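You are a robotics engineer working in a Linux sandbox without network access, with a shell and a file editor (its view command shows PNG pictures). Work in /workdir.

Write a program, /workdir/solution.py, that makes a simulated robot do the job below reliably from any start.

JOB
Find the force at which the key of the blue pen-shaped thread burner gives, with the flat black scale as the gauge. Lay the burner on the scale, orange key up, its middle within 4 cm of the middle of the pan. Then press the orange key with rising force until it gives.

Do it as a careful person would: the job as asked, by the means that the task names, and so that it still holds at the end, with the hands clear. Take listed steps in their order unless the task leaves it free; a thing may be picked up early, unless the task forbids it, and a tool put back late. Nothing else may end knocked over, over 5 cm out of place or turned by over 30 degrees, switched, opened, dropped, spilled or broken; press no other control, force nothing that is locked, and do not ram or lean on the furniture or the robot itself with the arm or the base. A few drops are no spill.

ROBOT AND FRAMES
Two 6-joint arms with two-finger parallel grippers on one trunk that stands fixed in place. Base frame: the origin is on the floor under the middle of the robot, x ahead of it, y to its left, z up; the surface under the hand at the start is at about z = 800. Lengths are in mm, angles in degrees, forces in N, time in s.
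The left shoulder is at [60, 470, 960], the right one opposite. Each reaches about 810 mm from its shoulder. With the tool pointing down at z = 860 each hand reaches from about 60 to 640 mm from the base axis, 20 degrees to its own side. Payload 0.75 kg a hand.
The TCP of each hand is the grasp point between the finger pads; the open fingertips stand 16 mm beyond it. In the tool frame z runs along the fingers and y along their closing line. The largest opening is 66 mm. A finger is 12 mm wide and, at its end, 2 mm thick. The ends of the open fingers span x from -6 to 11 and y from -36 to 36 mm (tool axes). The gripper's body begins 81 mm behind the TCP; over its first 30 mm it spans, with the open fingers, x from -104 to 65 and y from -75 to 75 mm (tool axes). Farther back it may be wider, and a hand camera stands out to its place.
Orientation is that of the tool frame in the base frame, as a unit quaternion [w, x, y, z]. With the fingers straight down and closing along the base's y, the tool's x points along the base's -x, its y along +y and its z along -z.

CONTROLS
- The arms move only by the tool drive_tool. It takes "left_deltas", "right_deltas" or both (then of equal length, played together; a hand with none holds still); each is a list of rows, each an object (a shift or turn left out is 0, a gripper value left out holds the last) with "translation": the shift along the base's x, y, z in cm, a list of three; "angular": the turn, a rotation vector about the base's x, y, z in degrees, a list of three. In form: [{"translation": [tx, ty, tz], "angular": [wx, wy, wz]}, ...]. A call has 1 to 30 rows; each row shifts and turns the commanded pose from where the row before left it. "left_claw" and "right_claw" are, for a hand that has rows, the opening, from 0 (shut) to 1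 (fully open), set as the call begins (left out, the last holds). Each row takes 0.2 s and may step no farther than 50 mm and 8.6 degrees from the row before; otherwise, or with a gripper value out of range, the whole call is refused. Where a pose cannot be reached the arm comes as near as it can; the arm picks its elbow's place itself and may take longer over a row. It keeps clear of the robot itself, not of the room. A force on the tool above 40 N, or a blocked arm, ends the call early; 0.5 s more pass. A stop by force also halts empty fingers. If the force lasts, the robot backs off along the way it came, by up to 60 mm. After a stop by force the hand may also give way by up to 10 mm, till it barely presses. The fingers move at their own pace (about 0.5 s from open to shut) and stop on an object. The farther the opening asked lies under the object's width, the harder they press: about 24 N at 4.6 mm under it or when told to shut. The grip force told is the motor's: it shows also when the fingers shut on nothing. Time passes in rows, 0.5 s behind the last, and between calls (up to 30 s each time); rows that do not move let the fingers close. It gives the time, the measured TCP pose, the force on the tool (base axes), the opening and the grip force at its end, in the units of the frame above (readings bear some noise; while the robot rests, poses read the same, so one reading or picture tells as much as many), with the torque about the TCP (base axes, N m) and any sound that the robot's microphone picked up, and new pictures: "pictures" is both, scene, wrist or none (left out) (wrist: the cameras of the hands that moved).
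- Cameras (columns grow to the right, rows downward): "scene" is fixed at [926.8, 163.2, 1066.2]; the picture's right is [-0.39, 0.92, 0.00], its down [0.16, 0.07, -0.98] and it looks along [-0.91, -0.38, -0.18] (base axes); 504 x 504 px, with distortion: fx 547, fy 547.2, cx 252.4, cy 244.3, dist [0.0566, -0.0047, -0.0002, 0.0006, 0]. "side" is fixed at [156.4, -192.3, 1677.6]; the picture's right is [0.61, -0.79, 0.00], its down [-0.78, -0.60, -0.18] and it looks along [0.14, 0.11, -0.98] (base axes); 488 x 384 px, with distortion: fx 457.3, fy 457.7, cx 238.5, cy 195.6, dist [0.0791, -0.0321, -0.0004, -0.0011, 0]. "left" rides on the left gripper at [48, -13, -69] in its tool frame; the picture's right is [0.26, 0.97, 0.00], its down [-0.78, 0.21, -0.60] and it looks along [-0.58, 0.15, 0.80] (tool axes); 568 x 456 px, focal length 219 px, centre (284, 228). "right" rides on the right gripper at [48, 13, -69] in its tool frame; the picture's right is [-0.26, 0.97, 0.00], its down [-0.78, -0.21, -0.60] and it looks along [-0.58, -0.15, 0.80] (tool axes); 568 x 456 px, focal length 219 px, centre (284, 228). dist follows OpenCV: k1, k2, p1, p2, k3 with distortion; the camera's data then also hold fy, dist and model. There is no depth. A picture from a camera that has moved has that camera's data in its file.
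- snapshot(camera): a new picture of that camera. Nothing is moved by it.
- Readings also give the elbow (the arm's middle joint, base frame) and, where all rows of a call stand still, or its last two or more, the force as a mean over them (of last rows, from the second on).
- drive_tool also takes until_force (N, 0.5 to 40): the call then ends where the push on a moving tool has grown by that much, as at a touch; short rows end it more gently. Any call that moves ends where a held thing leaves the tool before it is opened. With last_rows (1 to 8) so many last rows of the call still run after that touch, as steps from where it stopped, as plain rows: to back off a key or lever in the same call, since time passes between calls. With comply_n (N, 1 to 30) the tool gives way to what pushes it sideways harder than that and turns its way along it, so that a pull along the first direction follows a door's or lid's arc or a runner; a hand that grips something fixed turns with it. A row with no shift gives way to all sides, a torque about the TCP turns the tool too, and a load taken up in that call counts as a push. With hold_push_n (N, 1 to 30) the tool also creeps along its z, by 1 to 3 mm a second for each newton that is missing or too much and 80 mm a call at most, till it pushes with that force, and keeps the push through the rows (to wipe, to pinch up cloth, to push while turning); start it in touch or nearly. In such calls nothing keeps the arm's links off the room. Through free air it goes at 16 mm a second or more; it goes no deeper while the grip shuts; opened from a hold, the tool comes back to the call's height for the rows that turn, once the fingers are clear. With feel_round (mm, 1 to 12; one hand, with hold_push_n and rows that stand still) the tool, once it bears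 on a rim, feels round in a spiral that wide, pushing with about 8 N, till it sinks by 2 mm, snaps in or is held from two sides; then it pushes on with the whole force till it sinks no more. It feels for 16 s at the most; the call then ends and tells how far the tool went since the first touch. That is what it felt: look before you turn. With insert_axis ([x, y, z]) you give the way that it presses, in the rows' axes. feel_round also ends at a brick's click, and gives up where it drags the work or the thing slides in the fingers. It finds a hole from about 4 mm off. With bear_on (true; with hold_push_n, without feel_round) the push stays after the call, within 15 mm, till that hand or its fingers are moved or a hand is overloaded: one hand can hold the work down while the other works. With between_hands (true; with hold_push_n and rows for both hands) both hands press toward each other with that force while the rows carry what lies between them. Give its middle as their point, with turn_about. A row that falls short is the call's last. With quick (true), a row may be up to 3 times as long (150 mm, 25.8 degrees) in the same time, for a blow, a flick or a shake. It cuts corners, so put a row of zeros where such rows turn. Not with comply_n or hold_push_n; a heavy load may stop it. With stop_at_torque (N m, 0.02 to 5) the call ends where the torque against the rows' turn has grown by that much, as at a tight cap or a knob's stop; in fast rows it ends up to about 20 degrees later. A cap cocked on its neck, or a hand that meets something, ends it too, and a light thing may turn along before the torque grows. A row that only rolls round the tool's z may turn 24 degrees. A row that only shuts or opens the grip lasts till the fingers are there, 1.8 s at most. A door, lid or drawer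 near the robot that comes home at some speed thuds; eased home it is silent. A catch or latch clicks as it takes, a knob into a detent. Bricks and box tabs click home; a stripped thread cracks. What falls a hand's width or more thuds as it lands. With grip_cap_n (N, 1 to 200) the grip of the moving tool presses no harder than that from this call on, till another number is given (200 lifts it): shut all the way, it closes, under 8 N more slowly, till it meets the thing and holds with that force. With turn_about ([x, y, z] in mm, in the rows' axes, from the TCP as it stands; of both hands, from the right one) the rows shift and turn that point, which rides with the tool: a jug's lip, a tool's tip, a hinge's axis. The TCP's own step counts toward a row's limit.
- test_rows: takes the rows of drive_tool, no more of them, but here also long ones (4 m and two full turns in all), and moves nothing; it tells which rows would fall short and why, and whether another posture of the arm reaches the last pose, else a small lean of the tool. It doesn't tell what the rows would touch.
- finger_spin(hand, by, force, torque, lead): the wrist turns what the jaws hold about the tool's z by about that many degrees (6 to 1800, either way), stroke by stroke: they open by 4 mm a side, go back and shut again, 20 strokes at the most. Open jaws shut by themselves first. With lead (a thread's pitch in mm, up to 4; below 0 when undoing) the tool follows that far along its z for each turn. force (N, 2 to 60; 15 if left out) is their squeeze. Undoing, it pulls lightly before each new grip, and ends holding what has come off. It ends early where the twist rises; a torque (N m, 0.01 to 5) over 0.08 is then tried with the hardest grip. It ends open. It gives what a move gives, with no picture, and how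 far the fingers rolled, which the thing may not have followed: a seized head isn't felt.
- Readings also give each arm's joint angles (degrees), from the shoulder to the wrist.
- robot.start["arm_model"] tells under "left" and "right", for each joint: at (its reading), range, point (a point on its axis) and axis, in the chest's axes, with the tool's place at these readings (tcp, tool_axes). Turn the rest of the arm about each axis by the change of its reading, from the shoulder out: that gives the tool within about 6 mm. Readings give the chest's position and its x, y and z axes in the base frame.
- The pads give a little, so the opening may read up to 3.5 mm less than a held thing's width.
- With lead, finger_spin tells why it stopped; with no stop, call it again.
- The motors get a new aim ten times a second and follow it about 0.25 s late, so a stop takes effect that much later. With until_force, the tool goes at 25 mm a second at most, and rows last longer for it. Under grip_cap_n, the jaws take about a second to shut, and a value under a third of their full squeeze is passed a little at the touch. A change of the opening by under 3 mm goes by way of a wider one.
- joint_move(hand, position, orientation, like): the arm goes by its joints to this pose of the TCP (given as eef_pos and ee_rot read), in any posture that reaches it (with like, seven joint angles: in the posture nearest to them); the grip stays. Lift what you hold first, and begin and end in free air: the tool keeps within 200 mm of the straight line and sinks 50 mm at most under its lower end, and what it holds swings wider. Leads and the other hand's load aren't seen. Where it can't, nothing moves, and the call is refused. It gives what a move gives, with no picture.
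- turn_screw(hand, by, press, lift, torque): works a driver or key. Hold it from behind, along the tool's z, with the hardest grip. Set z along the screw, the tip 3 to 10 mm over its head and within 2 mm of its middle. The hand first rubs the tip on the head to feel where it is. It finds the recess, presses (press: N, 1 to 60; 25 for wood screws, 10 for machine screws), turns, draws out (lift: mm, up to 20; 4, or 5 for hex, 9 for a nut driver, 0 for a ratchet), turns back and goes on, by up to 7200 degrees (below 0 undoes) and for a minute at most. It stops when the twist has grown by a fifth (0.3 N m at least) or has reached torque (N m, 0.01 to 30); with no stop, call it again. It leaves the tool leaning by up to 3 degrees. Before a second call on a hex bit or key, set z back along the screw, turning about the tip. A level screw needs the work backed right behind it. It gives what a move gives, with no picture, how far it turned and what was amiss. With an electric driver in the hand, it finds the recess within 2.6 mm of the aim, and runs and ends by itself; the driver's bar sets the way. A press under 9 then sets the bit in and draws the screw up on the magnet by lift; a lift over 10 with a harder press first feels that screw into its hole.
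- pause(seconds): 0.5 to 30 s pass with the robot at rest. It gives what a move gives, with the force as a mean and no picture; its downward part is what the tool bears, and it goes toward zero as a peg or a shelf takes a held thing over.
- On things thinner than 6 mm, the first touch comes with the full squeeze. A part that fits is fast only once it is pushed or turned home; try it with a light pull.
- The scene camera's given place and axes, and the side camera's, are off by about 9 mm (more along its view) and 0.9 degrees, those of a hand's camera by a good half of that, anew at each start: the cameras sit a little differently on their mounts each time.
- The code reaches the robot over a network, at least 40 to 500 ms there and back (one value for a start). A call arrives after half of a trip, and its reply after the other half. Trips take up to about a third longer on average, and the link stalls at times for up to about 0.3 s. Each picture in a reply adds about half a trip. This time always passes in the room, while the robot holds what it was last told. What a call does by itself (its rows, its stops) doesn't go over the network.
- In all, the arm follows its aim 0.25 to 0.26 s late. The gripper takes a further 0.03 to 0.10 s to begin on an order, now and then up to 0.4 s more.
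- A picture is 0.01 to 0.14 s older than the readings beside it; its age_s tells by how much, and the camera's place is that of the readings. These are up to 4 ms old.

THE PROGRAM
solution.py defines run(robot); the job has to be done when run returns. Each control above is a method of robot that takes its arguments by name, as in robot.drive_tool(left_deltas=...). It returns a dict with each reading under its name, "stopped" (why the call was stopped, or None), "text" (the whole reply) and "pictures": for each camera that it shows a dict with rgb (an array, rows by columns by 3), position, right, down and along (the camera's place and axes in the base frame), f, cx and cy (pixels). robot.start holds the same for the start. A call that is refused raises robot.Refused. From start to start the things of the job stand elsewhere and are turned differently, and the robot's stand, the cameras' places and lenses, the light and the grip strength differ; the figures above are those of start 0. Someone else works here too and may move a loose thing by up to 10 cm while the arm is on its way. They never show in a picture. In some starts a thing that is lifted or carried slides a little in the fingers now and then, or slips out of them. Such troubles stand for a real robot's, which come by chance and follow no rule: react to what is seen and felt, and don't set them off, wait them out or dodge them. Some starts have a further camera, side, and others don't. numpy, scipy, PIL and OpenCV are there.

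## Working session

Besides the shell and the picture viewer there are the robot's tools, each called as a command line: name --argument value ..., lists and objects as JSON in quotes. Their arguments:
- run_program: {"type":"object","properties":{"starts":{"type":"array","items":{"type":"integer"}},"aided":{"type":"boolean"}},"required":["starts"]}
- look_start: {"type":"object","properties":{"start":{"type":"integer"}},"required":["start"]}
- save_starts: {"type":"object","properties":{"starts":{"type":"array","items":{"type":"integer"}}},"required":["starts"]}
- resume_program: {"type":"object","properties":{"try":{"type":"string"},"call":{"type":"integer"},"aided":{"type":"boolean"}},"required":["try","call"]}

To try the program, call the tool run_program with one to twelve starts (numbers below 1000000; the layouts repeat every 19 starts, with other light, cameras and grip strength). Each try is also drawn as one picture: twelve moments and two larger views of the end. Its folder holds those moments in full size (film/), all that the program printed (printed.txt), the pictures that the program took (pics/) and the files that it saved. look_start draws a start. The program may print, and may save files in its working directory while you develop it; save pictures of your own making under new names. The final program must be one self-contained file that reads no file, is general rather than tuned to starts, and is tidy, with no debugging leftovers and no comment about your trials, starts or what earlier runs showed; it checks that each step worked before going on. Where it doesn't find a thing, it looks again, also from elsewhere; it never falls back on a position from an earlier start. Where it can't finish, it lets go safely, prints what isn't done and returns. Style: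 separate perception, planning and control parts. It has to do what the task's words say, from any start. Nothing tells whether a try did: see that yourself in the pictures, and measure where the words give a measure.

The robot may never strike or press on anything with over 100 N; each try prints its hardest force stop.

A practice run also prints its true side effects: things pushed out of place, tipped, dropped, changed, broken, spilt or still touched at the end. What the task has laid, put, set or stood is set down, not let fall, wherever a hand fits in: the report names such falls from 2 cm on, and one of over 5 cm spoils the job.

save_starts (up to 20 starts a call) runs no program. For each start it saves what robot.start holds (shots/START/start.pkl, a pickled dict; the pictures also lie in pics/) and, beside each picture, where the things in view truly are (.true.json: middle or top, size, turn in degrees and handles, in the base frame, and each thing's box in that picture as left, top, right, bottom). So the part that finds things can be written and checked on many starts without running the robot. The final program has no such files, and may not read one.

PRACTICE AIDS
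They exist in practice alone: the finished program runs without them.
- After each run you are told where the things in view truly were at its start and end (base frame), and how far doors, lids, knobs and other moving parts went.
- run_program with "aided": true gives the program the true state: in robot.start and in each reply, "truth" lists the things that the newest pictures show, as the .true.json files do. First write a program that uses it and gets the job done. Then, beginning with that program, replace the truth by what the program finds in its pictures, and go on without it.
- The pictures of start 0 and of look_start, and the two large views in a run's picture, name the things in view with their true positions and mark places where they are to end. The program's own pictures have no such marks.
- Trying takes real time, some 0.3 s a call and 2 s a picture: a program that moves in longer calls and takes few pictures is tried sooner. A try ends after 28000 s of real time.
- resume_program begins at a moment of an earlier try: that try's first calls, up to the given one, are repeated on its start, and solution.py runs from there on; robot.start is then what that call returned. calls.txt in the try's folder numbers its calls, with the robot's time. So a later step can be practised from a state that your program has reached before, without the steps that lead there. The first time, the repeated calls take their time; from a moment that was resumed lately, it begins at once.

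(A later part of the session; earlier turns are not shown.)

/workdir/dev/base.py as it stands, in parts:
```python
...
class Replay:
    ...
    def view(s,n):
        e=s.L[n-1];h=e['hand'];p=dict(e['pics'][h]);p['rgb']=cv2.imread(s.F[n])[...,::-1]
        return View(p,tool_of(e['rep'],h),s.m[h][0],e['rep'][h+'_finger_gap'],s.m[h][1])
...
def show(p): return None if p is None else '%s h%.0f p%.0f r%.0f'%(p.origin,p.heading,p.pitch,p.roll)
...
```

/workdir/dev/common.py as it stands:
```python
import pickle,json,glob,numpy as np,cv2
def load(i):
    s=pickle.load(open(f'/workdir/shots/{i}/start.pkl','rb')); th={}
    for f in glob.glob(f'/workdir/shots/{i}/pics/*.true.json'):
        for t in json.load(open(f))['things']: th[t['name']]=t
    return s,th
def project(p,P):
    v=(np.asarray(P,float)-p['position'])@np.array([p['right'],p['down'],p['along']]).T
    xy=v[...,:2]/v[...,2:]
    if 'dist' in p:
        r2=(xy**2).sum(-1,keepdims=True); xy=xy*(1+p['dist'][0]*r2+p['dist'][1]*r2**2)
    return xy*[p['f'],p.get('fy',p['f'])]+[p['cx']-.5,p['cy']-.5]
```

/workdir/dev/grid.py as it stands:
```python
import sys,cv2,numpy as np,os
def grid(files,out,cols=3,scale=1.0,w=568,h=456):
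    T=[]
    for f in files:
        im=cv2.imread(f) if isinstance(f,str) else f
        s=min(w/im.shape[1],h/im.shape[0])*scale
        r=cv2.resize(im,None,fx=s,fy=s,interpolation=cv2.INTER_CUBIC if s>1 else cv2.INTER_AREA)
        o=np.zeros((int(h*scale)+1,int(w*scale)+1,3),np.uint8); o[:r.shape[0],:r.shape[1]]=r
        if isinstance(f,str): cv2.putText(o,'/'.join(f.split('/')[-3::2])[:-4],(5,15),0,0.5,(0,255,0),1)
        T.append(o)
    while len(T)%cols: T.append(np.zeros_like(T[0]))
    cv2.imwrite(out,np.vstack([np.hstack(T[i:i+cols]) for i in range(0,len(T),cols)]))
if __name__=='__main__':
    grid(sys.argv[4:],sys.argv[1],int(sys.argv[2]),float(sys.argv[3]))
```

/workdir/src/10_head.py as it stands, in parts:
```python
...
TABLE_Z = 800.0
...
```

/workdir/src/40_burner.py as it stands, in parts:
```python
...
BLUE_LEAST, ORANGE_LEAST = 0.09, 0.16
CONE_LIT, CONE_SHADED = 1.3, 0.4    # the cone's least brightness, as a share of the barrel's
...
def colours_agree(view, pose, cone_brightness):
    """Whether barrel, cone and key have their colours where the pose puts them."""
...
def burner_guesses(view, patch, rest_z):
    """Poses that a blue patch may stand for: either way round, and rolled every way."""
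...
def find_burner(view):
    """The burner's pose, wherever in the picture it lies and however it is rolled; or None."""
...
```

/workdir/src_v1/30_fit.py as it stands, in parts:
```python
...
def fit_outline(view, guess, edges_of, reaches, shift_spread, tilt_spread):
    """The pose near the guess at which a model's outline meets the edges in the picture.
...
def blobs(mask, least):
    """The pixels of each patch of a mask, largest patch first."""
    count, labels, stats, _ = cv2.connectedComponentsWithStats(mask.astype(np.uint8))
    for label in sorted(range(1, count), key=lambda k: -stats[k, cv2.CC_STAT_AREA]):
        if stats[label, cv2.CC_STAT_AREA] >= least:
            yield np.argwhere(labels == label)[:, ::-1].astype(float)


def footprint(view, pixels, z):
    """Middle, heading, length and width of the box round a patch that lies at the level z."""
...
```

```bash
cd /workdir && cat src/55_table* src/60_plan* src/70_arm*
```

```text
# ======================================================================================
# Perception: free room on the table
# ======================================================================================

def over_scale(points, scale, margin=0.0):
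    local = scale.local(points)[..., :2]
    return ((local > SCALE_SPAN[0] - margin) & (local < SCALE_SPAN[1] + margin)).all(axis=-1)


def room_on_pan(points, scale):
    """How far these points are inside the part of the scale's top that has neither display nor button."""
    local = scale.local(points)[..., :2]
    return np.minimum(local - PAN_SPAN[0], PAN_SPAN[1] - local).min(axis=-1)


class FreeRoom:
    """How far each spot of the table near the burner is from other things, edges and unseen parts."""
    CELL, CORNER, CELLS = 2.0, np.array([140.0, -260.0]), (190, 260)

    def __init__(self, view, burner, scale):
        places = self.CORNER + self.CELL * np.moveaxis(np.indices(self.CELLS), 0, -1)
        places = np.dstack([places, np.full(self.CELLS, burner.origin[2] - BURNER_HALF)])
        pixels = view.project(places)
        colours = np.log(np.dstack([sample(view.rgb[..., k], pixels) for k in range(3)]) + 20.0)
        detail = gaussian_filter(colours, (1, 1, 0)) - gaussian_filter(colours, (5, 5, 0))
        taken = np.linalg.norm(detail, axis=-1) > 0.2
        taken &= ~(np.abs(burner.local(places)[..., :2]) < [BURNER_END + 12.0, BURNER_HALF + 20.0]).all(axis=-1)
        taken |= over_scale(places, scale) | ~view.shows(pixels)
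        self.distance = self.CELL * distance_transform_edt(~taken)

    def at(self, points):
        cells = (points[..., :2] - self.CORNER) / self.CELL
        return map_coordinates(self.distance, np.moveaxis(cells, -1, 0), order=1)


# ======================================================================================
# Planning: what the arms can do
# ======================================================================================

SIDE = {"left": 1.0, "right": -1.0}
LINK_LENGTH, HAND_LENGTH = 303.0, 216.0     # shoulder to elbow, elbow to wrist; wrist to fingertips
ARM_LENGTH, SAG = 592.0, 20.0               # the longest stretch asked for; how far a command may lie over the tool
REACH = 568.0                               # from the shoulder, measured level, with the fingers pointing down
BEND_RANGE, WRIST_RANGE = 122.0, 171.0
FINGERS_DOWN = np.diag([1.0, -1.0, -1.0])
GRIPPER_BODY = np.array([[x, side * y, -97.0] for side in (-1, 1)       # its corners, from the fingertips
                         for x, y in ((-104.0, 40.0), (-35.0, 75.0), (35.0, 75.0), (65.0, 40.0))])


def other(hand):
    return HANDS[1 - HANDS.index(hand)]


def shoulder(hand):
    return np.array([60.0, 470.0 * SIDE[hand], 960.0])


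def stretch(hand, point):
    return flat_distance(point, shoulder(hand))


def nearest_hand(point):
    return min(HANDS, key=lambda hand: stretch(hand, point))


def tool_axes(heading, tilt=0.0):
    """Fingers down, the camera on the side of the heading, and the hand tilted about the heading."""
    return turn(UP * heading) @ turn([tilt, 0.0, 0.0]) @ FINGERS_DOWN


def wrist_from_shoulder(hand, tip, axes):
    return tip - HAND_LENGTH * axes[:, 2] + SAG * UP - shoulder(hand)


def within_reach(hand, tip, axes):
    """The nearest place at the same height that the fingertips reach with the tool so turned."""
    wrist = wrist_from_shoulder(hand, np.asarray(tip, float), axes)
    share = min(1.0, np.sqrt(ARM_LENGTH ** 2 - wrist[2] ** 2) / np.linalg.norm(wrist[:2]))
    return tip - (1.0 - share) * wrist * LEVEL


def arm_to_spare(hand, tip, axes):
    """The least that the arm's length (mm) and the wrist's joints (degrees) have to spare in this pose."""
    wrist = wrist_from_shoulder(hand, tip, axes)
    length = np.linalg.norm(wrist)
    dip = np.degrees(np.arccos(min(length / (2 * LINK_LENGTH), 1.0)) - np.arcsin(wrist[2] / length))
    forearm = turn(UP * bearing(wrist)) @ turn([0.0, dip, 0.0])
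    _, bend, roll = Rotation.from_matrix(forearm.T @ axes @ turn([0.0, -90.0, 0.0])).as_euler("XYX", degrees=True)
    return min(ARM_LENGTH - length, BEND_RANGE - bend, WRIST_RANGE - abs(roll))


def wrist_angle(hand, point, heading):
    return wrap(heading - 180.0 - bearing(point - shoulder(hand)))


def twist_between(hand, start, start_heading, end, end_heading):
    """The turn about the vertical from one heading to another, the way round and as far as the wrist allows."""
    swing = wrap(bearing(end - shoulder(hand)) - bearing(start - shoulder(hand)))
    now, then = wrist_angle(hand, start, start_heading), wrist_angle(hand, end, end_heading)
    if abs(wrap(then - now)) < 18.0:
        then = now + wrap(then - now)
    return swing + float(np.clip(then, -WRIST_RANGE, WRIST_RANGE)) - now


# ======================================================================================
# Planning: where the burner goes
# ======================================================================================

GAUGE_ANGLE = 83.0              # from a hand's camera round to the display, for the camera to see all of the text
OFF_MIDDLE_PLANNED, OFF_MIDDLE_ALLOWED = 24.0, 32.0
ROLL_TILTS = (30.0, -35.0)      # from the one to the other, the barrel passes its balance between two flats
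BARREL_LINE = np.array([[x, 0.0, 0.0] for x in np.linspace(-55.0, 20.0, 6)])
BURNER_LINE = np.array([[x, 0.0, 0.0] for x in np.linspace(BURNER_REAR, BURNER_END - 10.0, 9)])
FINGER_PLACES = np.array([[GRIP_X, y, 0.0] for y in (-20.0, 20.0)])
UNDERSIDE = np.array([[BURNER_REAR + 4.0, 0.0, BURNER_HALF], [BURNER_FRONT - 4.0, 0.0, BURNER_HALF],
                      [BURNER_END, 0.0, 1.0]])      # places along the axis, and the radius at each


def grip_point(burner, x=GRIP_X):
    return burner.point([x, 0.0, 0.0])


def underside(burner):
    """The height of the burner's lowest point."""
    return float((burner.point(UNDERSIDE * LEVEL)[:, 2] - UNDERSIDE[:, 2]).min())


def off_middle(burner, scale):
    return flat_distance(burner.origin, scale.point(PAN_MIDDLE))


def room_to_lie_on_pan(burner, scale):
    level = lying(burner.origin, burner.heading)
    return float(room_on_pan(level.point(np.vstack([BARREL_LINE, FINGER_PLACES])), scale).min())


def over_level_ground(burner, scale):
    """Whether the burner is wholly over the pan or wholly beside the scale."""
    return room_to_lie_on_pan(burner, scale) > 0.0 or not over_scale(burner.point(BURNER_LINE), scale, 12.0).any()


def laid_well(burner, scale):
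    """Whether the burner lies key up near the middle of the pan, where a hand reaches its key."""
    key = burner.point(KEY_TOP)
    return (key_is_up(burner) and off_middle(burner, scale) < OFF_MIDDLE_ALLOWED
            and stretch(nearest_hand(key), key) < REACH + 12.0)


def gauge_heading(hand, tip, scale):
    """The heading at which a hand that works at this place on the pan has the display in view."""
    return bearing(scale.origin - tip) + SIDE[hand] * GAUGE_ANGLE


def carrying_hand(burner, scale):
    """Of the hands that reach the burner, the one nearer to the pan."""
    grip = grip_point(burner)
    able = [hand for hand in HANDS if stretch(hand, grip) < REACH + 8.0] or [nearest_hand(grip)]
    return min(able, key=lambda hand: stretch(hand, scale.point(PAN_MIDDLE)))


def plan_final_place(hand, scale):
    """The pose nearest the pan's middle at which this hand can lay the burner, in the scale's frame; or None."""
    middle = scale.point(PAN_MIDDLE + [-6.0, 0.0, BURNER_HALF])
    homeward = (shoulder(hand) - middle) * LEVEL / stretch(hand, middle)
    for pull in np.arange(0.0, OFF_MIDDLE_PLANNED, 2.0):
        place = lying(middle + pull * homeward, gauge_heading(hand, middle, scale))
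        place = lying(place.origin, gauge_heading(hand, grip_point(place), scale))
        key = place.point(KEY_TOP)
        if (off_middle(place, scale) < OFF_MIDDLE_PLANNED and stretch(hand, grip_point(place)) < REACH
                and stretch(nearest_hand(key), key) < REACH + 4.0):
            return scale.inverse() @ place
    return None


def rolling_tilts(burner):
    """The hand's tilts at gripping and at letting go that bring the key a quarter turn nearer to the top."""
    return np.copysign(1.0, burner.roll) * np.array(ROLL_TILTS)


def room_to_roll(hand, burner, scale):
    """The least margin with which this hand can roll the burner where it lies, on the pan.

    The tilted gripper hangs low, so it must keep off the things that stand behind the scale.
    """
    margins = [room_to_lie_on_pan(burner, scale) - 10.0]
    for tilt in rolling_tilts(burner):
        tips = Pose(tool_axes(burner.heading, tilt), grip_point(burner, CONE_X))
        body = scale.local(tips.point(GRIPPER_BODY))
        margins.append(arm_to_spare(hand, tips.origin, tips.axes))
        margins.append(SCALE_SPAN[1, 0] + 40.0 - body[body[:, 2] < 90.0, 0].max(initial=0.0))
    return min(margins)


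def rolling_hand(burner, scale):
    """The hand that can roll the burner where it lies, or None."""
    hand = max(HANDS, key=lambda each: room_to_roll(each, burner, scale))
    return hand if room_to_roll(hand, burner, scale) > 0.0 else None


def plan_rolling_place(hand, burner, scale):
    """A pose on the pan to which this hand can take the burner to be rolled, in the scale's frame; or None."""
    shifts = np.array(list(itertools.product(range(-48, 1, 12), range(-36, 37, 12), [BURNER_HALF])))
    for shift in sorted(shifts, key=np.linalg.norm):
        places = [lying(PAN_MIDDLE + shift, heading, burner.roll) for heading in range(-180, 180, 10)]
        margins = [room_to_roll(hand, scale @ place, scale) if stretch(hand, grip_point(scale @ place)) < REACH else 0.0
                   for place in places]
        if max(margins) > 12.0:
            return places[int(np.argmax(margins))]
    return None


def plan_passing_place(hand, burner, scale, room):
    """The freest pose on the table or on the pan, in reach of both hands, at which to pass the burner on; or None."""
    best, best_score = None, 0.0
    for x, y, heading in itertools.product(range(260, 380, 6), range(-60, 61, 6), range(-180, 180, 15)):
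        grip = np.array([x, y, burner.origin[2]])
        longest = max(stretch(each, grip) for each in HANDS)
        if longest < REACH - 4.0 and all(abs(wrist_angle(each, grip, heading)) < WRIST_RANGE - 8.0 for each in HANDS):
            place = lying(grip, heading) @ lying([-GRIP_X, 0.0, 0.0], 0.0)
            on_table = room.at(place.point(np.vstack([BURNER_LINE, FINGER_PLACES]))).min() - BURNER_HALF
            free = max(on_table, room_to_lie_on_pan(place, scale) - 4.0)
            score = min(free, 25.0) + 0.1 * (REACH - longest) + 0.01 * (180.0 - abs(wrap(heading - burner.heading)))
            if free > 4.0 and score > best_score:
                best, best_score = place, score
    return best


def lookouts(near):
    """Places from which to search the table, beginning over a likely spot if there is one."""
    places = [] if near is None else [np.array([near[0] - 10.0, near[1], 960.0])]
    places += [np.array([x, y, 1010.0]) for x, y in ((280, -210), (280, 110), (400, -250), (400, 200),
                                                     (330, -480), (330, 420), (500, -330), (500, 330))]
    return places


# ======================================================================================
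# Control: one arm
# ======================================================================================

OPEN_GAP, SQUEEZE = 44.0, 20.0
TRAVEL_Z = TABLE_Z + 85.0


class Arm:
    """One arm with its gripper and camera.

    The soft joints leave the tool some way off its command. So each shift is reckoned from where the
    tool is read to be, and the steps that need it are closed over the camera's view.
    """

    def __init__(self, robot, hand):
        self.robot, self.hand, self.parked = robot, hand, False
        self.mount = self.grey = self.view = None
        self.take_in(robot.start)
        self.aim = self.tool.axes

    def take_in(self, reply):
        w, x, y, z = reply[self.hand + "_ee_rot"]
        self.tool = Pose(Rotation.from_quat([x, y, z, w]).as_matrix(), np.array(reply[self.hand + "_eef_pos"], float))
        self.gap, self.push = float(reply[self.hand + "_finger_gap"]), float(reply[self.hand + "_force"][2])
        self.heard_click = any(line.startswith("heard") and "click" in line for line in reply["text"].splitlines())
        picture = reply["pictures"].get(self.hand)
        if picture is not None and self.mount is None and self.gap > FULL_GAP - 2.0:
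            self.mount, self.grey = calibrate_mount(self.hand, picture, self.gap), grey_of(picture)
        known = picture is not None and self.mount is not None
        self.view = View(picture, self.tool, self.mount, self.gap, self.grey) if known else None

    @property
    def tip(self):
        return self.tool.point(TIP_MIDDLE)

    @property
    def heading(self):
        return bearing(self.aim[:, 0])

    @property
    def tilt(self):
        return Pose(self.aim @ FINGERS_DOWN, self.tip).roll

    @property
    def grips_barrel(self):
        return 9.0 < self.gap < 25.0

    def drive(self, shift=(0, 0, 0), twist=0.0, lean=(0, 0, 0), gap=None, pace=30.0, rest=1, look=True):
        """Shifts the command, twists it about the vertical and leans it, in one call; then rests some rows."""
        count = max(int(np.ceil(max(np.linalg.norm(shift) / pace, np.hypot(twist, np.linalg.norm(lean)) / 8.0))), 1)
        path = [turn(UP * twist * share) @ turn(np.multiply(lean, share)) for share in np.linspace(0.0, 1.0, count + 1)]
        rows = [{"translation": (np.divide(shift, 10.0 * count)).tolist(), "angular": turn_vector(b @ a.T).tolist()}
                for a, b in zip(path, path[1:])] + [{"translation": [0.0, 0.0, 0.0]}] * rest
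        order = {} if gap is None else {self.hand + "_claw": gap / FULL_GAP, "grip_cap_n": SQUEEZE}
        self.parked, self.aim, fell_short = False, path[-1] @ self.aim, False
        for first in range(0, len(rows), 30):
            order[self.hand + "_deltas"] = rows[first:first + 30]
            reply = self.robot.drive_tool(pictures="wrist" if look and first + 30 >= len(rows) else "none", **order)
            self.take_in(reply)
            fell_short = fell_short or "out of reach" in reply["text"]
            if fell_short or reply["stopped"]:
                self.aim = self.tool.axes
            if reply["stopped"]:
                raise Disturbed(f"the {self.hand} arm was stopped ({reply['stopped']})")

    def look(self):
        self.drive(rest=0)

    def twist_to(self, tip, heading):
        return twist_between(self.hand, self.tip, self.heading, np.asarray(tip, float), heading)

    def go(self, tip, heading=None, tilt=0.0, **options):
        """Moves the fingertips straight to a place. With a heading, the tool is also turned and tilted as told."""
        if heading is None:
            return self.drive(within_reach(self.hand, tip, self.aim) - self.tip, **options)
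        tip = within_reach(self.hand, tip, tool_axes(heading, tilt))
        twist = self.twist_to(tip, heading)
        lean = turn_vector(tool_axes(self.heading, tilt) @ self.aim.T)
        end = tip - turn(UP * twist) @ turn(lean) @ self.tool.axes @ TIP_MIDDLE
        return self.drive(end - self.tool.origin, twist, lean, **options)

    def rise_to(self, z):
        """Draws the fingers back along their length until they are at this height; the joints give way by degrees."""
        back = self.aim[:, 2] / self.aim[2, 2]
        place = self.tip + (z + 4.0 - self.tip[2]) * back
        for _ in range(4):
            if self.tip[2] < z - 5.0:
                self.go(place, rest=0, look=False)

    def travel(self, tip, heading, **options):
        """Goes to a place above the things on the table, rising clear of them first."""
        self.rise_to(TRAVEL_Z - 5.0)
        self.go(tip, heading, **{"rest": 2, **options})

    def park(self):
        if not self.parked:
            self.travel([290.0, 390.0 * SIDE[self.hand], 990.0], 180.0, rest=0, look=False)
            self.parked = True

    def calibrate(self):
        """Finds the camera's mount over other parts of the table if the first picture did not tell it."""
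        for x, y in ((300.0, 200.0), (280.0, 350.0), (350.0, 280.0), (260.0, 120.0)):
            if self.mount is None:
                self.travel([x, y * SIDE[self.hand], 930.0], 180.0, gap=FULL_GAP, rest=4)
        if self.mount is None:
            raise GiveUp(f"the {self.hand} camera does not show its fingertips")
```

```bash
cd /workdir && cat src/80_job*
```

```text
# ======================================================================================
# Control: the job
# ======================================================================================

GRIP_DEPTH, LEAST_DEPTH = 6.5, 2.0      # of the fingertips past the barrel's axis: as taken, and still safe
ROLL_GAP, ROLL_DEPTH = 26.0, 2.5        # opening and depth at which the tilted hand's lower finger meets the pan
CLEARANCE = 20.0                        # of the carried burner over the scale: enough to pass, yet low if it slips
STORED_LIFT = 10.0                      # what friction holds back of a lift comes free in the next level move
LOWERING_PUSH, HARD_PUSH = 4.0, 18.0    # N: the joints' friction is taken up; something surely stands in the way
TOUCH_GRAMS, MOST_GRAMS, CLOSE_GRAMS = 5, 900, 20
NEWTONS_PER_GRAM = 0.00981


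@dataclass
class Press:
    """One press of the key: the scale's readings, less the burner's weight, just before and just after the click."""
    weight: int
    before: int
    after: int

    @property
    def spread(self):
        return self.after - self.before


class Job:
    """Keeps what is known of burner and scale, and takes the next step that is still missing."""

    def __init__(self, robot):
        self.arms = {hand: Arm(robot, hand) for hand in HANDS}
        self.arm = None
        self.burner = self.scale = self.last_seen = None
        self.hold, self.table_z = None, TABLE_Z
        self.presses = []

    # ---- Keeping track of things

    def use(self, hand):
        """Takes this arm for the next steps, with the other one out of its way."""
        self.arms[other(hand)].park()
        self.arm = self.arms[hand]
        self.arm.calibrate()

    def search(self):
        """Finds burner and scale, from where the cameras are or else from one lookout after another."""
        views = [arm.view for arm in self.arms.values() if arm.view is not None]
        places = lookouts(self.last_seen)
        while True:
            for view in views:
                self.burner = self.burner or find_burner(view)
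                self.scale = self.scale or find_scale(view)
            if self.burner and self.scale:
                return
            if not places:
                raise GiveUp("the burner cannot be seen" if self.burner is None else "the scale cannot be seen")
            self.use(nearest_hand(places[0]))
            self.arm.travel(places.pop(0), 180.0, gap=FULL_GAP)
            views = [self.arm.view]

    def see_burner(self, leeway, afresh=False):
        """Takes the lying burner's pose from the newest picture; it must be about where it was."""
        view, before = self.arm.view, self.burner
        if afresh:
            self.burner = find_burner(view) or track_burner(view, before)
        else:
            self.burner = track_burner(view, before) or find_burner(view)
        self.last_seen = (self.burner or before).origin
        if self.burner is None:
            raise Disturbed("the burner is not where it was")
        turned, rolled = wrap(self.burner.heading - before.heading), wrap(self.burner.roll - before.roll)
        if flat_distance(self.burner.origin, before.origin) > leeway or abs(turned) > 15.0 or abs(rolled) > 45.0:
            raise Disturbed("the burner does not lie as it did")

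    def see_scale(self):
        """Takes the scale's pose from the newest picture; tells whether the display is legible in it."""
        scale = find_scale(self.arm.view) or track_scale(self.arm.view, self.scale)
        self.scale = scale or self.scale
        return scale is not None

    def see_held(self):
        """Checks that the burner is still in the hand, and notes how it sits there now."""
        arm = self.arm
        if not arm.grips_barrel:
            raise Disturbed("the burner is not between the fingers")
        self.burner = track_held_burner(arm.view, arm.tool @ self.hold) or arm.tool @ self.hold
        self.hold, self.last_seen = arm.tool.inverse() @ self.burner, self.burner.origin

    @property
    def grip_depth(self):
        return TIP_MIDDLE[2] - grip_point(self.hold)[2]

    def read_scale(self):
        return read_display(self.arm.view, self.scale) if self.see_scale() else None

    # ---- Laying the burner on the scale

    def move_burner(self):
        """Brings the burner a leg nearer to its place: onto the pan, or else into the other hand's reach."""
        hand = carrying_hand(self.burner, self.scale)
        self.use(hand)
        key_up = key_is_up(self.burner)
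        place = plan_final_place(hand, self.scale) if key_up else plan_rolling_place(hand, self.burner, self.scale)
        if place is None and hand == nearest_hand(self.scale.point(PAN_MIDDLE)):
            raise GiveUp("the middle of the pan is out of reach")
        passing_place = None if place else self.find_passing_place()
        self.pick_up()
        came_from = self.burner
        self.carry(lambda: passing_place or self.scale @ place)
        if place and key_up:
            if not self.see_scale():
                self.take_back(came_from)
            place = plan_final_place(hand, self.scale) or place
            self.carry(lambda: self.scale @ place)
        self.set_down()
        self.let_go()
        self.see_burner(leeway=30.0)
        self.see_scale()

    def roll_burner(self, hand):
        """Grips the burner with the hand tilted to one side, and lays it on its next flat from the other side."""
        self.use(hand)
        first, last = rolling_tilts(self.burner)
        self.pick_up(first)
        arm, place = self.arm, self.arm.tip + 8.0 * UP
        arm.drive(14.0 * UP)
        for tilt in np.linspace(first, last, 4)[1:]:
            arm.go(place, arm.heading, tilt)
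            self.see_held()
        self.set_down()
        self.let_go(ROLL_GAP)
        arm.travel([*grip_point(self.burner)[:2], TRAVEL_Z], arm.heading, gap=OPEN_GAP)
        self.burner = None

    def find_passing_place(self):
        arm = self.arm
        for x in (285.0, 325.0, 255.0):
            arm.travel([x, 70.0 * SIDE[arm.hand], 990.0], 180.0, gap=FULL_GAP)
            self.burner = find_burner(arm.view) or self.burner
            self.see_scale()
            place = plan_passing_place(arm.hand, self.burner, self.scale, FreeRoom(arm.view, self.burner, self.scale))
            if place:
                return place
        raise GiveUp("there is no free place at which to pass the burner from hand to hand")

    def pick_up(self, tilt=0.0):
        """Comes down over the barrel by sight, behind the key, and grips it."""
        arm = self.arm
        x, gap, depth = (CONE_X, ROLL_GAP, ROLL_DEPTH) if tilt else (GRIP_X, OPEN_GAP, GRIP_DEPTH)
        arm.travel([*grip_point(self.burner, x)[:2], TRAVEL_Z], self.burner.heading, gap=gap)
        self.see_burner(leeway=45.0, afresh=True)
        for back, aside, short in ((32.0, 5.0, 10.0), (0.0, 4.0, 2.0)):
            for _ in range(6):
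                axes = tool_axes(self.burner.heading, tilt)
                goal = grip_point(self.burner, x) + (depth - back) * axes[:, 2]
                miss = (goal - arm.tip) @ axes
                if np.linalg.norm(miss[:2]) < aside and miss[2] < short:
                    break
                arm.go(goal, self.burner.heading, tilt, pace=12.0)
                self.see_burner(leeway=15.0)
            else:
                raise Disturbed("the fingers did not get over the barrel")
        lay_on_scale = underside(self.burner) > TABLE_Z + SCALE_HEIGHT / 2
        self.table_z = underside(self.burner) - SCALE_HEIGHT * lay_on_scale
        self.hold = arm.tool.inverse() @ self.burner
        arm.drive((3.0 if tilt else 0.0) * axes[:, 2], gap=0.0, rest=6)
        self.see_held()

    def carry(self, goal, tilt=0.0):
        """Takes the burner over goal() in short stages, low, and looks at it and for the scale after each."""
        arm, stored_lift, first_depth = self.arm, 0.0, self.grip_depth
        for _ in range(30):
            climb = self.table_z + SCALE_HEIGHT + CLEARANCE - underside(self.burner)
            way = (grip_point(goal()) - grip_point(self.burner)) * LEVEL
            way = within_reach(arm.hand, arm.tip + way, tool_axes(goal().heading, tilt)) - arm.tip
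            twist, lean = arm.twist_to(arm.tip + way, goal().heading), tilt - arm.tilt
            if np.linalg.norm(way) < 7.0 and abs(twist) < 3.0 and abs(lean) < 3.0:
                return
            if climb > 8.0:
                arm.drive(climb * UP, pace=15.0)
                stored_lift = STORED_LIFT
            else:
                share = 1.0 / max(1.0, np.linalg.norm(way) / 60.0, abs(twist) / 48.0, abs(lean) / 32.0)
                arm.go(arm.tip + share * way + (climb - stored_lift) * UP, arm.heading + share * twist,
                       arm.tilt + share * lean, pace=15.0)
                stored_lift = 0.0
            self.see_held()
            self.scale = find_scale(arm.view) or self.scale
            if self.grip_depth < min(LEAST_DEPTH, first_depth - 2.5) and over_level_ground(self.burner, self.scale):
                raise Disturbed("the burner has slid to the fingertips")
        raise Disturbed("the hand did not get to the place for the burner")

    def take_back(self, came_from):
        """Returns the burner to where it lay, so that the scale can be searched for anew."""
        self.carry(lambda: came_from)
        self.set_down()
        self.let_go()
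        self.scale = None
        raise Disturbed("the scale is not where it was")

    def set_down(self):
        """Lowers the burner until the scale shows a load, or until what is under the burner stops it."""
        arm, stalls = self.arm, 0
        on_scale = bool(over_scale(self.burner.point(BARREL_LINE), self.scale).any())
        if abs(self.burner.pitch) > 7.0:
            arm.drive(lean=np.clip(self.burner.pitch, -20.0, 20.0) * lying(UP, arm.heading).axes[:, 1])
            self.see_held()
        for _ in range(40):
            grams = self.read_scale() if on_scale else None
            height, before = underside(self.burner) - self.table_z - SCALE_HEIGHT * on_scale, arm.tip[2]
            if (grams and height < 12.0) or stalls >= (2 if grams is None else 5) or height < -10.0:
                return
            arm.drive(-np.clip(height - 5.0, 2.0, 10.0) * UP, pace=8.0)
            self.see_held()
            held_up = arm.push > (LOWERING_PUSH if height < 7.0 else HARD_PUSH) and before - arm.tip[2] < 0.9
            stalls = stalls + 1 if held_up else 0

    def let_go(self, gap=OPEN_GAP):
        self.hold = None
        self.arm.drive(gap=gap, rest=4, look=False)
        self.arm.rise_to(TRAVEL_Z - 10.0)
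        self.arm.look()

    # ---- Measuring

    def measure(self):
        """Presses the key once, with the display in view, and draws back."""
        self.use(nearest_hand(self.burner.point(KEY_TOP)))
        key = self.come_over_key()
        self.arm.drive(gap=0.0, rest=4)
        weight = self.read_scale()
        if weight is None or weight < TOUCH_GRAMS:
            raise Disturbed("the scale does not show the burner's weight")
        self.presses.append(self.press_until_click(key, weight))
        self.press_home(self.presses[-1])
        self.arm.rise_to(TRAVEL_Z - 10.0)
        self.arm.drive(gap=OPEN_GAP, rest=4)
        self.see_burner(leeway=15.0)
        self.see_scale()

    def come_over_key(self):
        """Brings the open fingers down to just over the key, by sight; returns the key's place.

        The arm corrects its place truly only while it goes down, so the way is split into stages.
        """
        arm, key = self.arm, self.burner.point(KEY_TOP)
        heading = gauge_heading(arm.hand, key, self.scale)
        arm.travel([*key[:2], TRAVEL_Z], heading, gap=OPEN_GAP)
        self.see_burner(leeway=45.0)
        for height in (26.0, 14.0, 9.0, 6.0):
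            self.see_scale()
            key = self.burner.point(KEY_TOP)
            if arm.tip[2] > key[2] + height:
                arm.go(key + height * UP, gauge_heading(arm.hand, key, self.scale), pace=8.0)
                self.see_burner(leeway=15.0)
        key = self.burner.point(KEY_TOP)
        if not laid_well(self.burner, self.scale):
            raise Disturbed("the burner does not lie well on the pan")
        if flat_distance(key, arm.tip) > 3.5 or arm.tip[2] < key[2] + 2.0:
            raise Disturbed("the fingertips did not come to rest over the key")
        return key

    def press_until_click(self, key, weight):
        """Raises the load on the key by a few grams from look to look until it clicks."""
        arm, load, gain, blind = self.arm, 0, 0, 0
        for _ in range(150):
            height, aside = arm.tip[2] - key[2], (key - arm.tip) * LEVEL
            if load > MOST_GRAMS or height < -8.0 or blind > 3:
                break
            if load >= TOUCH_GRAMS:
                arm.drive((0.0 if gain > 6 else -0.2) * UP, rest=0)
            elif height > 3.0 and np.linalg.norm(aside) > 1.2:
                arm.drive(0.5 * aside, rest=0)
            else:
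                arm.drive(-np.clip((height - 2.5) / 3.0, 0.25, 1.2) * UP, rest=0)
            grams = self.read_scale()
            if arm.heard_click:
                return Press(weight, load, MOST_GRAMS if grams is None else max(grams - weight, load))
            blind = blind + 1 if grams is None else 0
            if grams is not None:
                load, gain = grams - weight, grams - weight - load
        raise Disturbed("the key did not give under a load that could be read")

    def press_home(self, press):
        """Follows the key on to the end of its short travel, where the load rises steeply."""
        grams = press.weight + press.after
        for _ in range(20):
            if grams is None or grams - press.weight > 1.3 * press.before:
                return
            self.arm.drive(-0.25 * UP, rest=0)
            grams = self.read_scale()

    @property
    def measured(self):
        return len(self.presses) >= 3 or any(press.spread <= CLOSE_GRAMS for press in self.presses)

    # ---- The whole

    def free_hand(self):
        """Sets the burner down if it is in the hand, lets go and rises clear, also if a move is cut short."""
        arm = self.arm
        if self.hold is not None and arm.grips_barrel:
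            with suppress(Disturbed):
                self.set_down()
        for _ in range(3):
            with suppress(Disturbed):
                if arm.gap < 8.0:
                    arm.rise_to(TRAVEL_Z - 10.0)
                self.let_go(ROLL_GAP if abs(arm.tilt) > 10.0 else OPEN_GAP)
                return

    def next_step(self):
        """Takes the step that is missing; tells whether none was."""
        self.search()
        if laid_well(self.burner, self.scale):
            if self.measured:
                return True
            self.measure()
        elif not key_is_up(self.burner) and (hand := rolling_hand(self.burner, self.scale)):
            self.roll_burner(hand)
        else:
            self.move_burner()
        return False

    def do(self):
        for _ in range(30):
            try:
                if self.next_step():
                    return
            except Disturbed as trouble:
                print(f"Looking again, as {trouble}.")
                if self.arm is not None:
                    self.free_hand()
                self.burner = None
        raise GiveUp("too many steps went wrong")

    def report(self):
        if not (self.burner and self.scale and laid_well(self.burner, self.scale)):
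            print("Not done: the burner was not seen to lie key up in the middle of the pan.")
        if not self.presses:
            print("Not done: the key was not pressed until it gave, so its force is not known.")
            return
        press = min(self.presses, key=lambda each: each.spread)
        low, high = press.before * NEWTONS_PER_GRAM, press.after * NEWTONS_PER_GRAM
        print(f"The key gives at about {(low + high) / 2:.2f} N: between {press.before} g and {press.after} g "
              f"on the scale, on top of the burner's own {press.weight} g.")


def run(robot):
    job = Job(robot)
    try:
        job.do()
    except (GiveUp, robot.Refused) as reason:
        print(f"Giving up, as {reason}.")
        if job.hold is not None:
            job.free_hand()
    for arm in job.arms.values():
        with suppress(Disturbed):
            arm.park()
    job.report()
```

```bash
cd /workdir && cat dev/base.py dev/show.py dev/pic.py dev/trace.py; ls runs/009_start47 runs/009_start47/pics | head -30; grep -v '^\[' runs/009_start47/printed.txt | tail -30 | cut -c1-220
```

```text
import sys,json,pickle,glob,time,os; sys.path.insert(0,'/workdir/dev')
exec(''.join(open(f).read() for f in sorted(glob.glob('/workdir/src/[1-9]*.py'))))
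from common import load
np.set_printoptions(precision=1,suppress=True,linewidth=160)
def tool_of(r,h):
    q=r[h+'_ee_rot']; return Pose(Rotation.from_quat([*q[1:],q[0]]).as_matrix(),np.array(r[h+'_eef_pos']))
def start_view(s,h):
    p=s['pictures'][h]; m=calibrate_mount(h,p,66.)
    if m is None: print('no mount',h); m=nominal_mount(h)
    return View(p,tool_of(s,h),m,66.,grey_of(p))
import re
from pic import picfiles,latest
class Replay:
    def __init__(s,start):
        s.d=latest(start); s.L,s.F=picfiles(s.d); s.m={}
        for h in HANDS:
            p=json.load(open(s.d+'/pics/000_%s.json'%h)); p['rgb']=cv2.imread(s.d+'/pics/000_%s.png'%h)[...,::-1]
            e=[e for e in s.L if h in e['pics']]
            if e: p.update({k:e[0]['pics'][h][k] for k in('f','cx','cy')})
            else: continue
            s.m[h]=(calibrate_mount(h,p,66.) or nominal_mount(h),grey_of(p))
    def view(s,n):
        e=s.L[n-1];h=e['hand'];p=dict(e['pics'][h]);p['rgb']=cv2.imread(s.F[n])[...,::-1]
        return View(p,tool_of(e['rep'],h),s.m[h][0],e['rep'][h+'_finger_gap'],s.m[h][1])
    def pose(s,n,k='B'):
        t=[x for x in s.L[n-1]['notes'] if x.startswith(k) or x.startswith('found')][0]
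        t=t[t.index(k+' ['):]
        v=[float(x) for x in re.findall(r'-?\d+\.?\d*',t)][:6]
        return Pose(turn(UP*v[3])@turn([0,-v[4],0])@turn([v[5],0,0]),np.array(v[:3]))
def show(p): return None if p is None else '%s h%.0f p%.0f r%.0f'%(p.origin,p.heading,p.pitch,p.roll)
def draw(v,pose,z=2):
    im=cv2.resize(np.ascontiguousarray(v.picture['rgb'][...,::-1]),None,fx=z,fy=z,interpolation=cv2.INTER_CUBIC)
    for part,pts,pix,nrm in burner_edges(v,pose):
        for q in pix: cv2.circle(im,tuple(int(round((a+.5)*z)) for a in q),1,(0,255,0),-1)
    return im
import sys,pickle,glob,numpy as np
from scipy.spatial.transform import Rotation
np.set_printoptions(precision=1,suppress=True)
d=sorted(glob.glob('/workdir/runs/*_start%s'%sys.argv[1]))[-1]; L=pickle.load(open(d+'/log.pkl','rb'))
lo=int(sys.argv[2]) if len(sys.argv)>2 else 0; hi=int(sys.argv[3]) if len(sys.argv)>3 else 9999
for e in L:
    if not lo<=e['n']<=hi: continue
    r=e['rep'];h=e['hand'];q=r[h+'_ee_rot'];R=Rotation.from_quat([*q[1:],q[0]]).as_matrix(); tip=np.array(r[h+'_eef_pos'])+R@[3.7,0,16]
    x=[l for l in r['text'].split('\n') if not l.startswith(('left','right','chest','time_s'))]
    print(e['n'],h[0],e['by'].replace('go<','').replace('rise_to','rise'),'d',e['d'],'t%.0f'%r['time_s'],tip,'h%.0f'%np.degrees(np.arctan2(R[1,0],R[0,0])),'Fz%.0f'%r[h+'_force'][2],'g%.0f'%r[h+'_finger_gap'],r['stopped'] or '',*x,*e['notes'])
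import sys,glob,pickle,os; sys.path.insert(0,'/workdir/dev')
from grid import grid
def picfiles(d):
    L=pickle.load(open(d+'/log.pkl','rb'))
    fs=sorted(f for f in glob.glob(d+'/pics/*.png') if not os.path.basename(f).startswith('000_'))
    ns=[e['n'] for e in L if e['pics']]
    assert len(fs)==len(ns),(len(fs),len(ns))
    return L,dict(zip(ns,fs))
def latest(start): return start if '/' in str(start) else sorted(glob.glob('/workdir/runs/*_start%s'%start))[-1]
if __name__=='__main__':
    L,F=picfiles(latest(sys.argv[1]))
    grid([F[int(n)] for n in sys.argv[4:]],'/tmp/g.png',int(sys.argv[2]),float(sys.argv[3]))


# ---- development tracing
import pickle, sys, traceback
_run = run
class _Logged:
    def __init__(s, robot):
        s.r = robot; s.n = 0; s.log = []; s.start = robot.start; s.Refused = robot.Refused
    def drive_tool(s, **k):
        rep = s.r.drive_tool(**k); s.n += 1
        f = sys._getframe(2); names = []
        while f and len(names) < 3 and f.f_code.co_name not in ('do', 'run'):
            names.append(f.f_code.co_name); f = f.f_back
        h = 'left' if 'left_deltas' in k else 'right'
        d = 10 * np.sum([r['translation'] for r in k[h + '_deltas']], axis=0)
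        s.log.append(dict(n=s.n, hand=h, by='<'.join(names), d=d, rep={a: b for a, b in rep.items() if a != 'pictures'},
                          pics={c: {a: b for a, b in p.items() if a != 'rgb'} for c, p in rep['pictures'].items()}, notes=[]))
        return rep
    def note(s, t):
        if s.log: s.log[-1]['notes'].append(t)
def run(robot):
    global read_display
    np.set_printoptions(precision=1, suppress=True)
    R = _Logged(robot)
    def show(p): return None if p is None else '%s h%.0f p%.0f r%.0f' % (p.origin, p.heading, np.degrees(np.arcsin(p.axes[2, 0])), p.roll)
    def wrap_(name, text):
        f = getattr(Job, name)
        def g(self, *a, **k):
            try: return f(self, *a, **k)
            finally: R.note(text(self, *a))
        setattr(Job, name, g)
    wrap_('see_burner', lambda j, *a: 'B %s' % show(j.burner))
    wrap_('see_scale', lambda j: 'S %s %.2f=%d' % (show(j.scale), *decipher(j.arm.view, j.scale)))
    wrap_('see_held', lambda j: 'H %s u%.1f' % (show(Pose(np.diag([1., -1, -1]), np.zeros(3)) @ j.hold), underside(j.burner) - j.table_z))
    wrap_('search', lambda j: 'found B %s S %s' % (show(j.burner), show(j.scale)))
    thb = track_held_burner
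    def thb2(v, e):
        p = thb(v, e)
        if p is None: R.note('LOSTHELD')
        return p
    globals()['track_held_burner'] = thb2
    try: _run(R)
    except Exception: print(traceback.format_exc())
    pickle.dump(R.log, open('log.pkl', 'wb'))
runs/009_start47:
calls.txt
film
film.png
log.pkl
pics
printed.txt
solution.py

runs/009_start47/pics:
000_left.json
000_left.png
000_right.json
000_right.png
000_scene.json
000_scene.png
000_side.json
000_side.png
002_right.json
002_right.png
003_right.json
003_right.png
005_right.json
005_right.png
006_right.json
006_right.png
007_right.json
007_right.png
012_right.json
012_right.png
Looking again, as the burner does not lie as it did.
step: roll -105 off 24
Looking again, as the burner has slid to the fingertips.
step: roll -82 off 24
Looking again, as the burner has slid to the fingertips.
step: roll -89 off 26
Looking again, as the burner has slid to the fingertips.
step: roll -83 off 30
Looking again, as the burner has slid to the fingertips.
step: roll -85 off 33
Looking again, as the right arm was stopped (stopped in row 3 (right hand): the held thing left the tool; the commanded pose is now the measured one).
step: roll -94 off 40
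step: roll -99 off 36
Looking again, as the burner has slid to the fingertips.
step: roll -84 off 29
Looking again, as the burner has slid to the fingertips.
step: roll -89 off 34
step: roll -84 off 7
Looking again, as the burner has slid to the fingertips.
step: roll -94 off 11
Looking again, as the burner has slid to the fingertips.
step: roll -84 off 12
Looking again, as the burner has slid to the fingertips.
step: roll -83 off 14
Looking again, as the burner has slid to the fingertips.
step: roll -92 off 13
Looking again, as the burner has slid to the fingertips.
Giving up, as the burner cannot be seen.
Not done: the burner was not seen to lie key up in the middle of the pan.
Not done: the key was not pressed until it gave, so its force is not known.
```

```bash
cd /workdir && python dev/show.py 47 2>/dev/null | tail -32 | cut -c1-210
```

```text
381 r carry<roll_burner<next_step d [ 0.   0.  19.8] t605 [ 406.3 -108.1  829.4] h-81 Fz-3 g19  H [ 14.6   0.4 -12.4] h-1 p3 r-73 u20.6
382 r carry<roll_burner<next_step d [ 0.   0.  17.4] t606 [ 406.3 -107.8  841.4] h-81 Fz-8 g19  H [ 14.6   0.3 -12.9] h-1 p3 r-74 u32.0
383 r carry<roll_burner d [-6.1  0.2 -2.8] t608 [ 409.1 -104.4  843.2] h-80 Fz-4 g18  H [ 14.5   0.4 -14.2] h-1 p2 r-82 u33.6 S [ 308.7 -130.7  820.3] h0 p-1 r-2 0.00=0
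384 r set_down<free_hand d [  0.   0. -10.] t610 [ 409.4 -103.8  840. ] h-80 Fz-0 g18  H [ 14.5   0.3 -14.1] h-1 p2 r-84 u30.9 S [ 308.7 -130.7  820.3] h0 p-1 r-2 0.00=0
385 r set_down<free_hand d [ 0.   0.  -7.9] t611 [ 410.2 -102.7  838.5] h-80 Fz3 g18  H [ 14.5   0.4 -14.1] h-1 p2 r-84 u29.8 S [ 308.7 -130.7  820.3] h0 p-1 r-2 0.00=0
386 r set_down<free_hand d [ 0.   0.  -6.8] t612 [ 410.6 -102.   836. ] h-80 Fz4 g18  H [ 14.6   0.3 -13.9] h-1 p3 r-84 u27.6 S [ 308.7 -130.7  820.3] h0 p-1 r-2 0.00=0
387 r set_down<free_hand d [ 0.   0.  -4.6] t614 [ 411.3 -101.   835.4] h-80 Fz5 g18  H [ 14.6   0.3 -13.9] h-1 p3 r-84 u27.3 S [ 308.7 -130.7  820.3] h0 p-1 r-2 0.00=0
388 r set_down<free_hand d [ 0.   0.  -4.3] t615 [ 411.9 -100.8  830.7] h-80 Fz5 g18  H [ 14.6   0.3 -13.9] h-1 p3 r-84 u22.6 S [ 308.7 -130.7  820.3] h0 p-1 r-2 0.00=0
389 r set_down<free_hand d [ 0.  0. -2.] t616 [ 411.7 -101.   829.2] h-80 Fz5 g18  H [ 14.5   0.2 -13.8] h-1 p3 r-86 u21.1 S [ 308.7 -130.7  820.3] h0 p-1 r-2 0.00=0
390 r set_down<free_hand d [ 0.  0. -2.] t617 [ 412.5 -100.3  828.9] h-80 Fz8 g18  H [ 14.5   0.2 -13.6] h-1 p3 r-87 u20.9 S [ 308.7 -130.7  820.3] h0 p-1 r-2 0.00=0
391 r set_down<free_hand d [ 0.  0. -2.] t618 [ 412.9 -100.2  828.6] h-80 Fz10 g18  H [ 14.6   0.1 -13.4] h-1 p3 r-87 u20.9 S [ 308.7 -130.7  820.3] h0 p-1 r-2 0.00=0
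392 r let_free_hand d [0. 0. 0.] t621 [ 413.1 -100.2  828.7] h-80 Fz1 g44 
393 r rise<let_go d [-8.8 -1.4 50.3] t622 [ 400.4 -108.   852. ] h-80 Fz-9 g44 
394 r rise<let_go d [ 3.9  6.5 27. ] t623 [ 405.3 -100.1  877.1] h-80 Fz-9 g44 
395 r look<let_free_hand d [0. 0. 0.] t624 [405.3 -99.8 878.9] h-80 Fz-9 g44 
396 r travel<search d [  6.2 -15.   81.3] t628 [ 404.4 -107.8  974.2] h-179 Fz-7 g66 
397 r travel<search d [-124.4 -102.2   35.8] t630 [ 285.  -210.4 1011.9] h-180 Fz4 g66 
398 r travel<park d [   5.  -179.6  -21.9] t633 [ 287.8 -389.   996.3] h-179 Fz5 g66 
399 l travel<search d [ -11.5 -282.5   21.2] t636 [ 278.1  111.6 1003.7] h180 Fz-8 g66 
400 l travel<park d [ 11.9 278.4 -13.7] t638 [291.  382.8 991.7] h-180 Fz5 g66 
401 r travel<search d [112.2 139.   13.7] t641 [ 398.7 -251.3 1006.3] h-180 Fz-8 g66 
402 r travel<park d [-108.7 -138.7  -16.3] t642 [ 293.5 -386.9  994.9] h-180 Fz5 g66 
403 l travel<search d [ 109.  -182.8   18.3] t645 [ 398.5  208.8 1009.2] h180 Fz-8 g66 
404 l travel<park d [-108.5  181.2  -19.2] t647 [292.1 381.8 991.1] h-180 Fz4 g66 
405 r travel<search d [ 36.5 -93.1  15.1] t649 [ 324.3 -484.3 1011.6] h-179 Fz-7 g66 
406 r travel<park d [-34.3  94.3 -21.6] t651 [ 296.6 -388.5  987.1] h-180 Fz4 g66 
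407 l travel<search d [37.9 38.2 18.9] t652 [ 326.   423.9 1009.5] h-180 Fz-8 g66 
408 l travel<park d [-36.  -33.9 -19.5] t653 [297.2 393.2 991.2] h-180 Fz5 g66 
409 r travel<search d [203.4  58.5  22.9] t656 [ 492.4 -327.6 1007.1] h-180 Fz-7 g66 
410 r travel<park d [-202.4  -62.4  -17.1] t658 [ 295.9 -393.4  991.8] h-180 Fz4 g66 
411 l travel<search d [202.8 -63.2  18.8] t661 [ 494.   326.8 1006.2] h-180 Fz-8 g66  found B None S [ 308.7 -130.7  820.3] h0 p-1 r-2
412 l travel<park d [-204.    63.2  -16.2] t663 [294.6 389.3 994.9] h-180 Fz4 g66 
```

```bash
cd /workdir && python dev/pic.py 47 2 1.2 395 396 397 401 && cat > /tmp/a.py <<'E'
from base import *
R=Replay(47)
for n in (395,396,397,401):
    v=R.view(n); print(n,show(find_burner(v)))
    mask = cv2.morphologyEx((v.blue > BLUE_LEAST).astype(np.uint8), cv2.MORPH_CLOSE, np.ones((5, 5), np.uint8))
    for patch, rest_z in itertools.product(itertools.islice(blobs(mask, 120), 5), (TABLE_Z+18,)):
        print('  patch',len(patch),footprint(v,patch,rest_z+9))
        for guess in burner_guesses(v, patch, rest_z):
            pose, met = fit_outline(v, guess, burner_edges, (10.0, 7.0, 4.0, 2.5), 14.0, 4.0)
            print('    ',show(guess),'->',show(pose),'%.2f'%met,colours_agree(v,pose,CONE_LIT),colours_agree(v,pose,CONE_SHADED))
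E
cd dev && PYTHONPATH=. python /tmp/a.py
```

```text
Traceback (most recent call last):
  File "/tmp/a.py", line 1, in <module>
    from base import *
  File "/workdir/dev/base.py", line 2, in <module>
    exec(''.join(open(f).read() for f in sorted(glob.glob('/workdir/src/[1-9]*.py'))))
    ~~~~^^^^^^^^^^^^^^^^^^^^^^^^^^^^^^^^^^^^^^^^^^^^^^^^^^^^^^^^^^^^^^^^^^^^^^^^^^^^^^
  File "<string>", line 13, in <module>
ModuleNotFoundError: No module named 'cv2'
```

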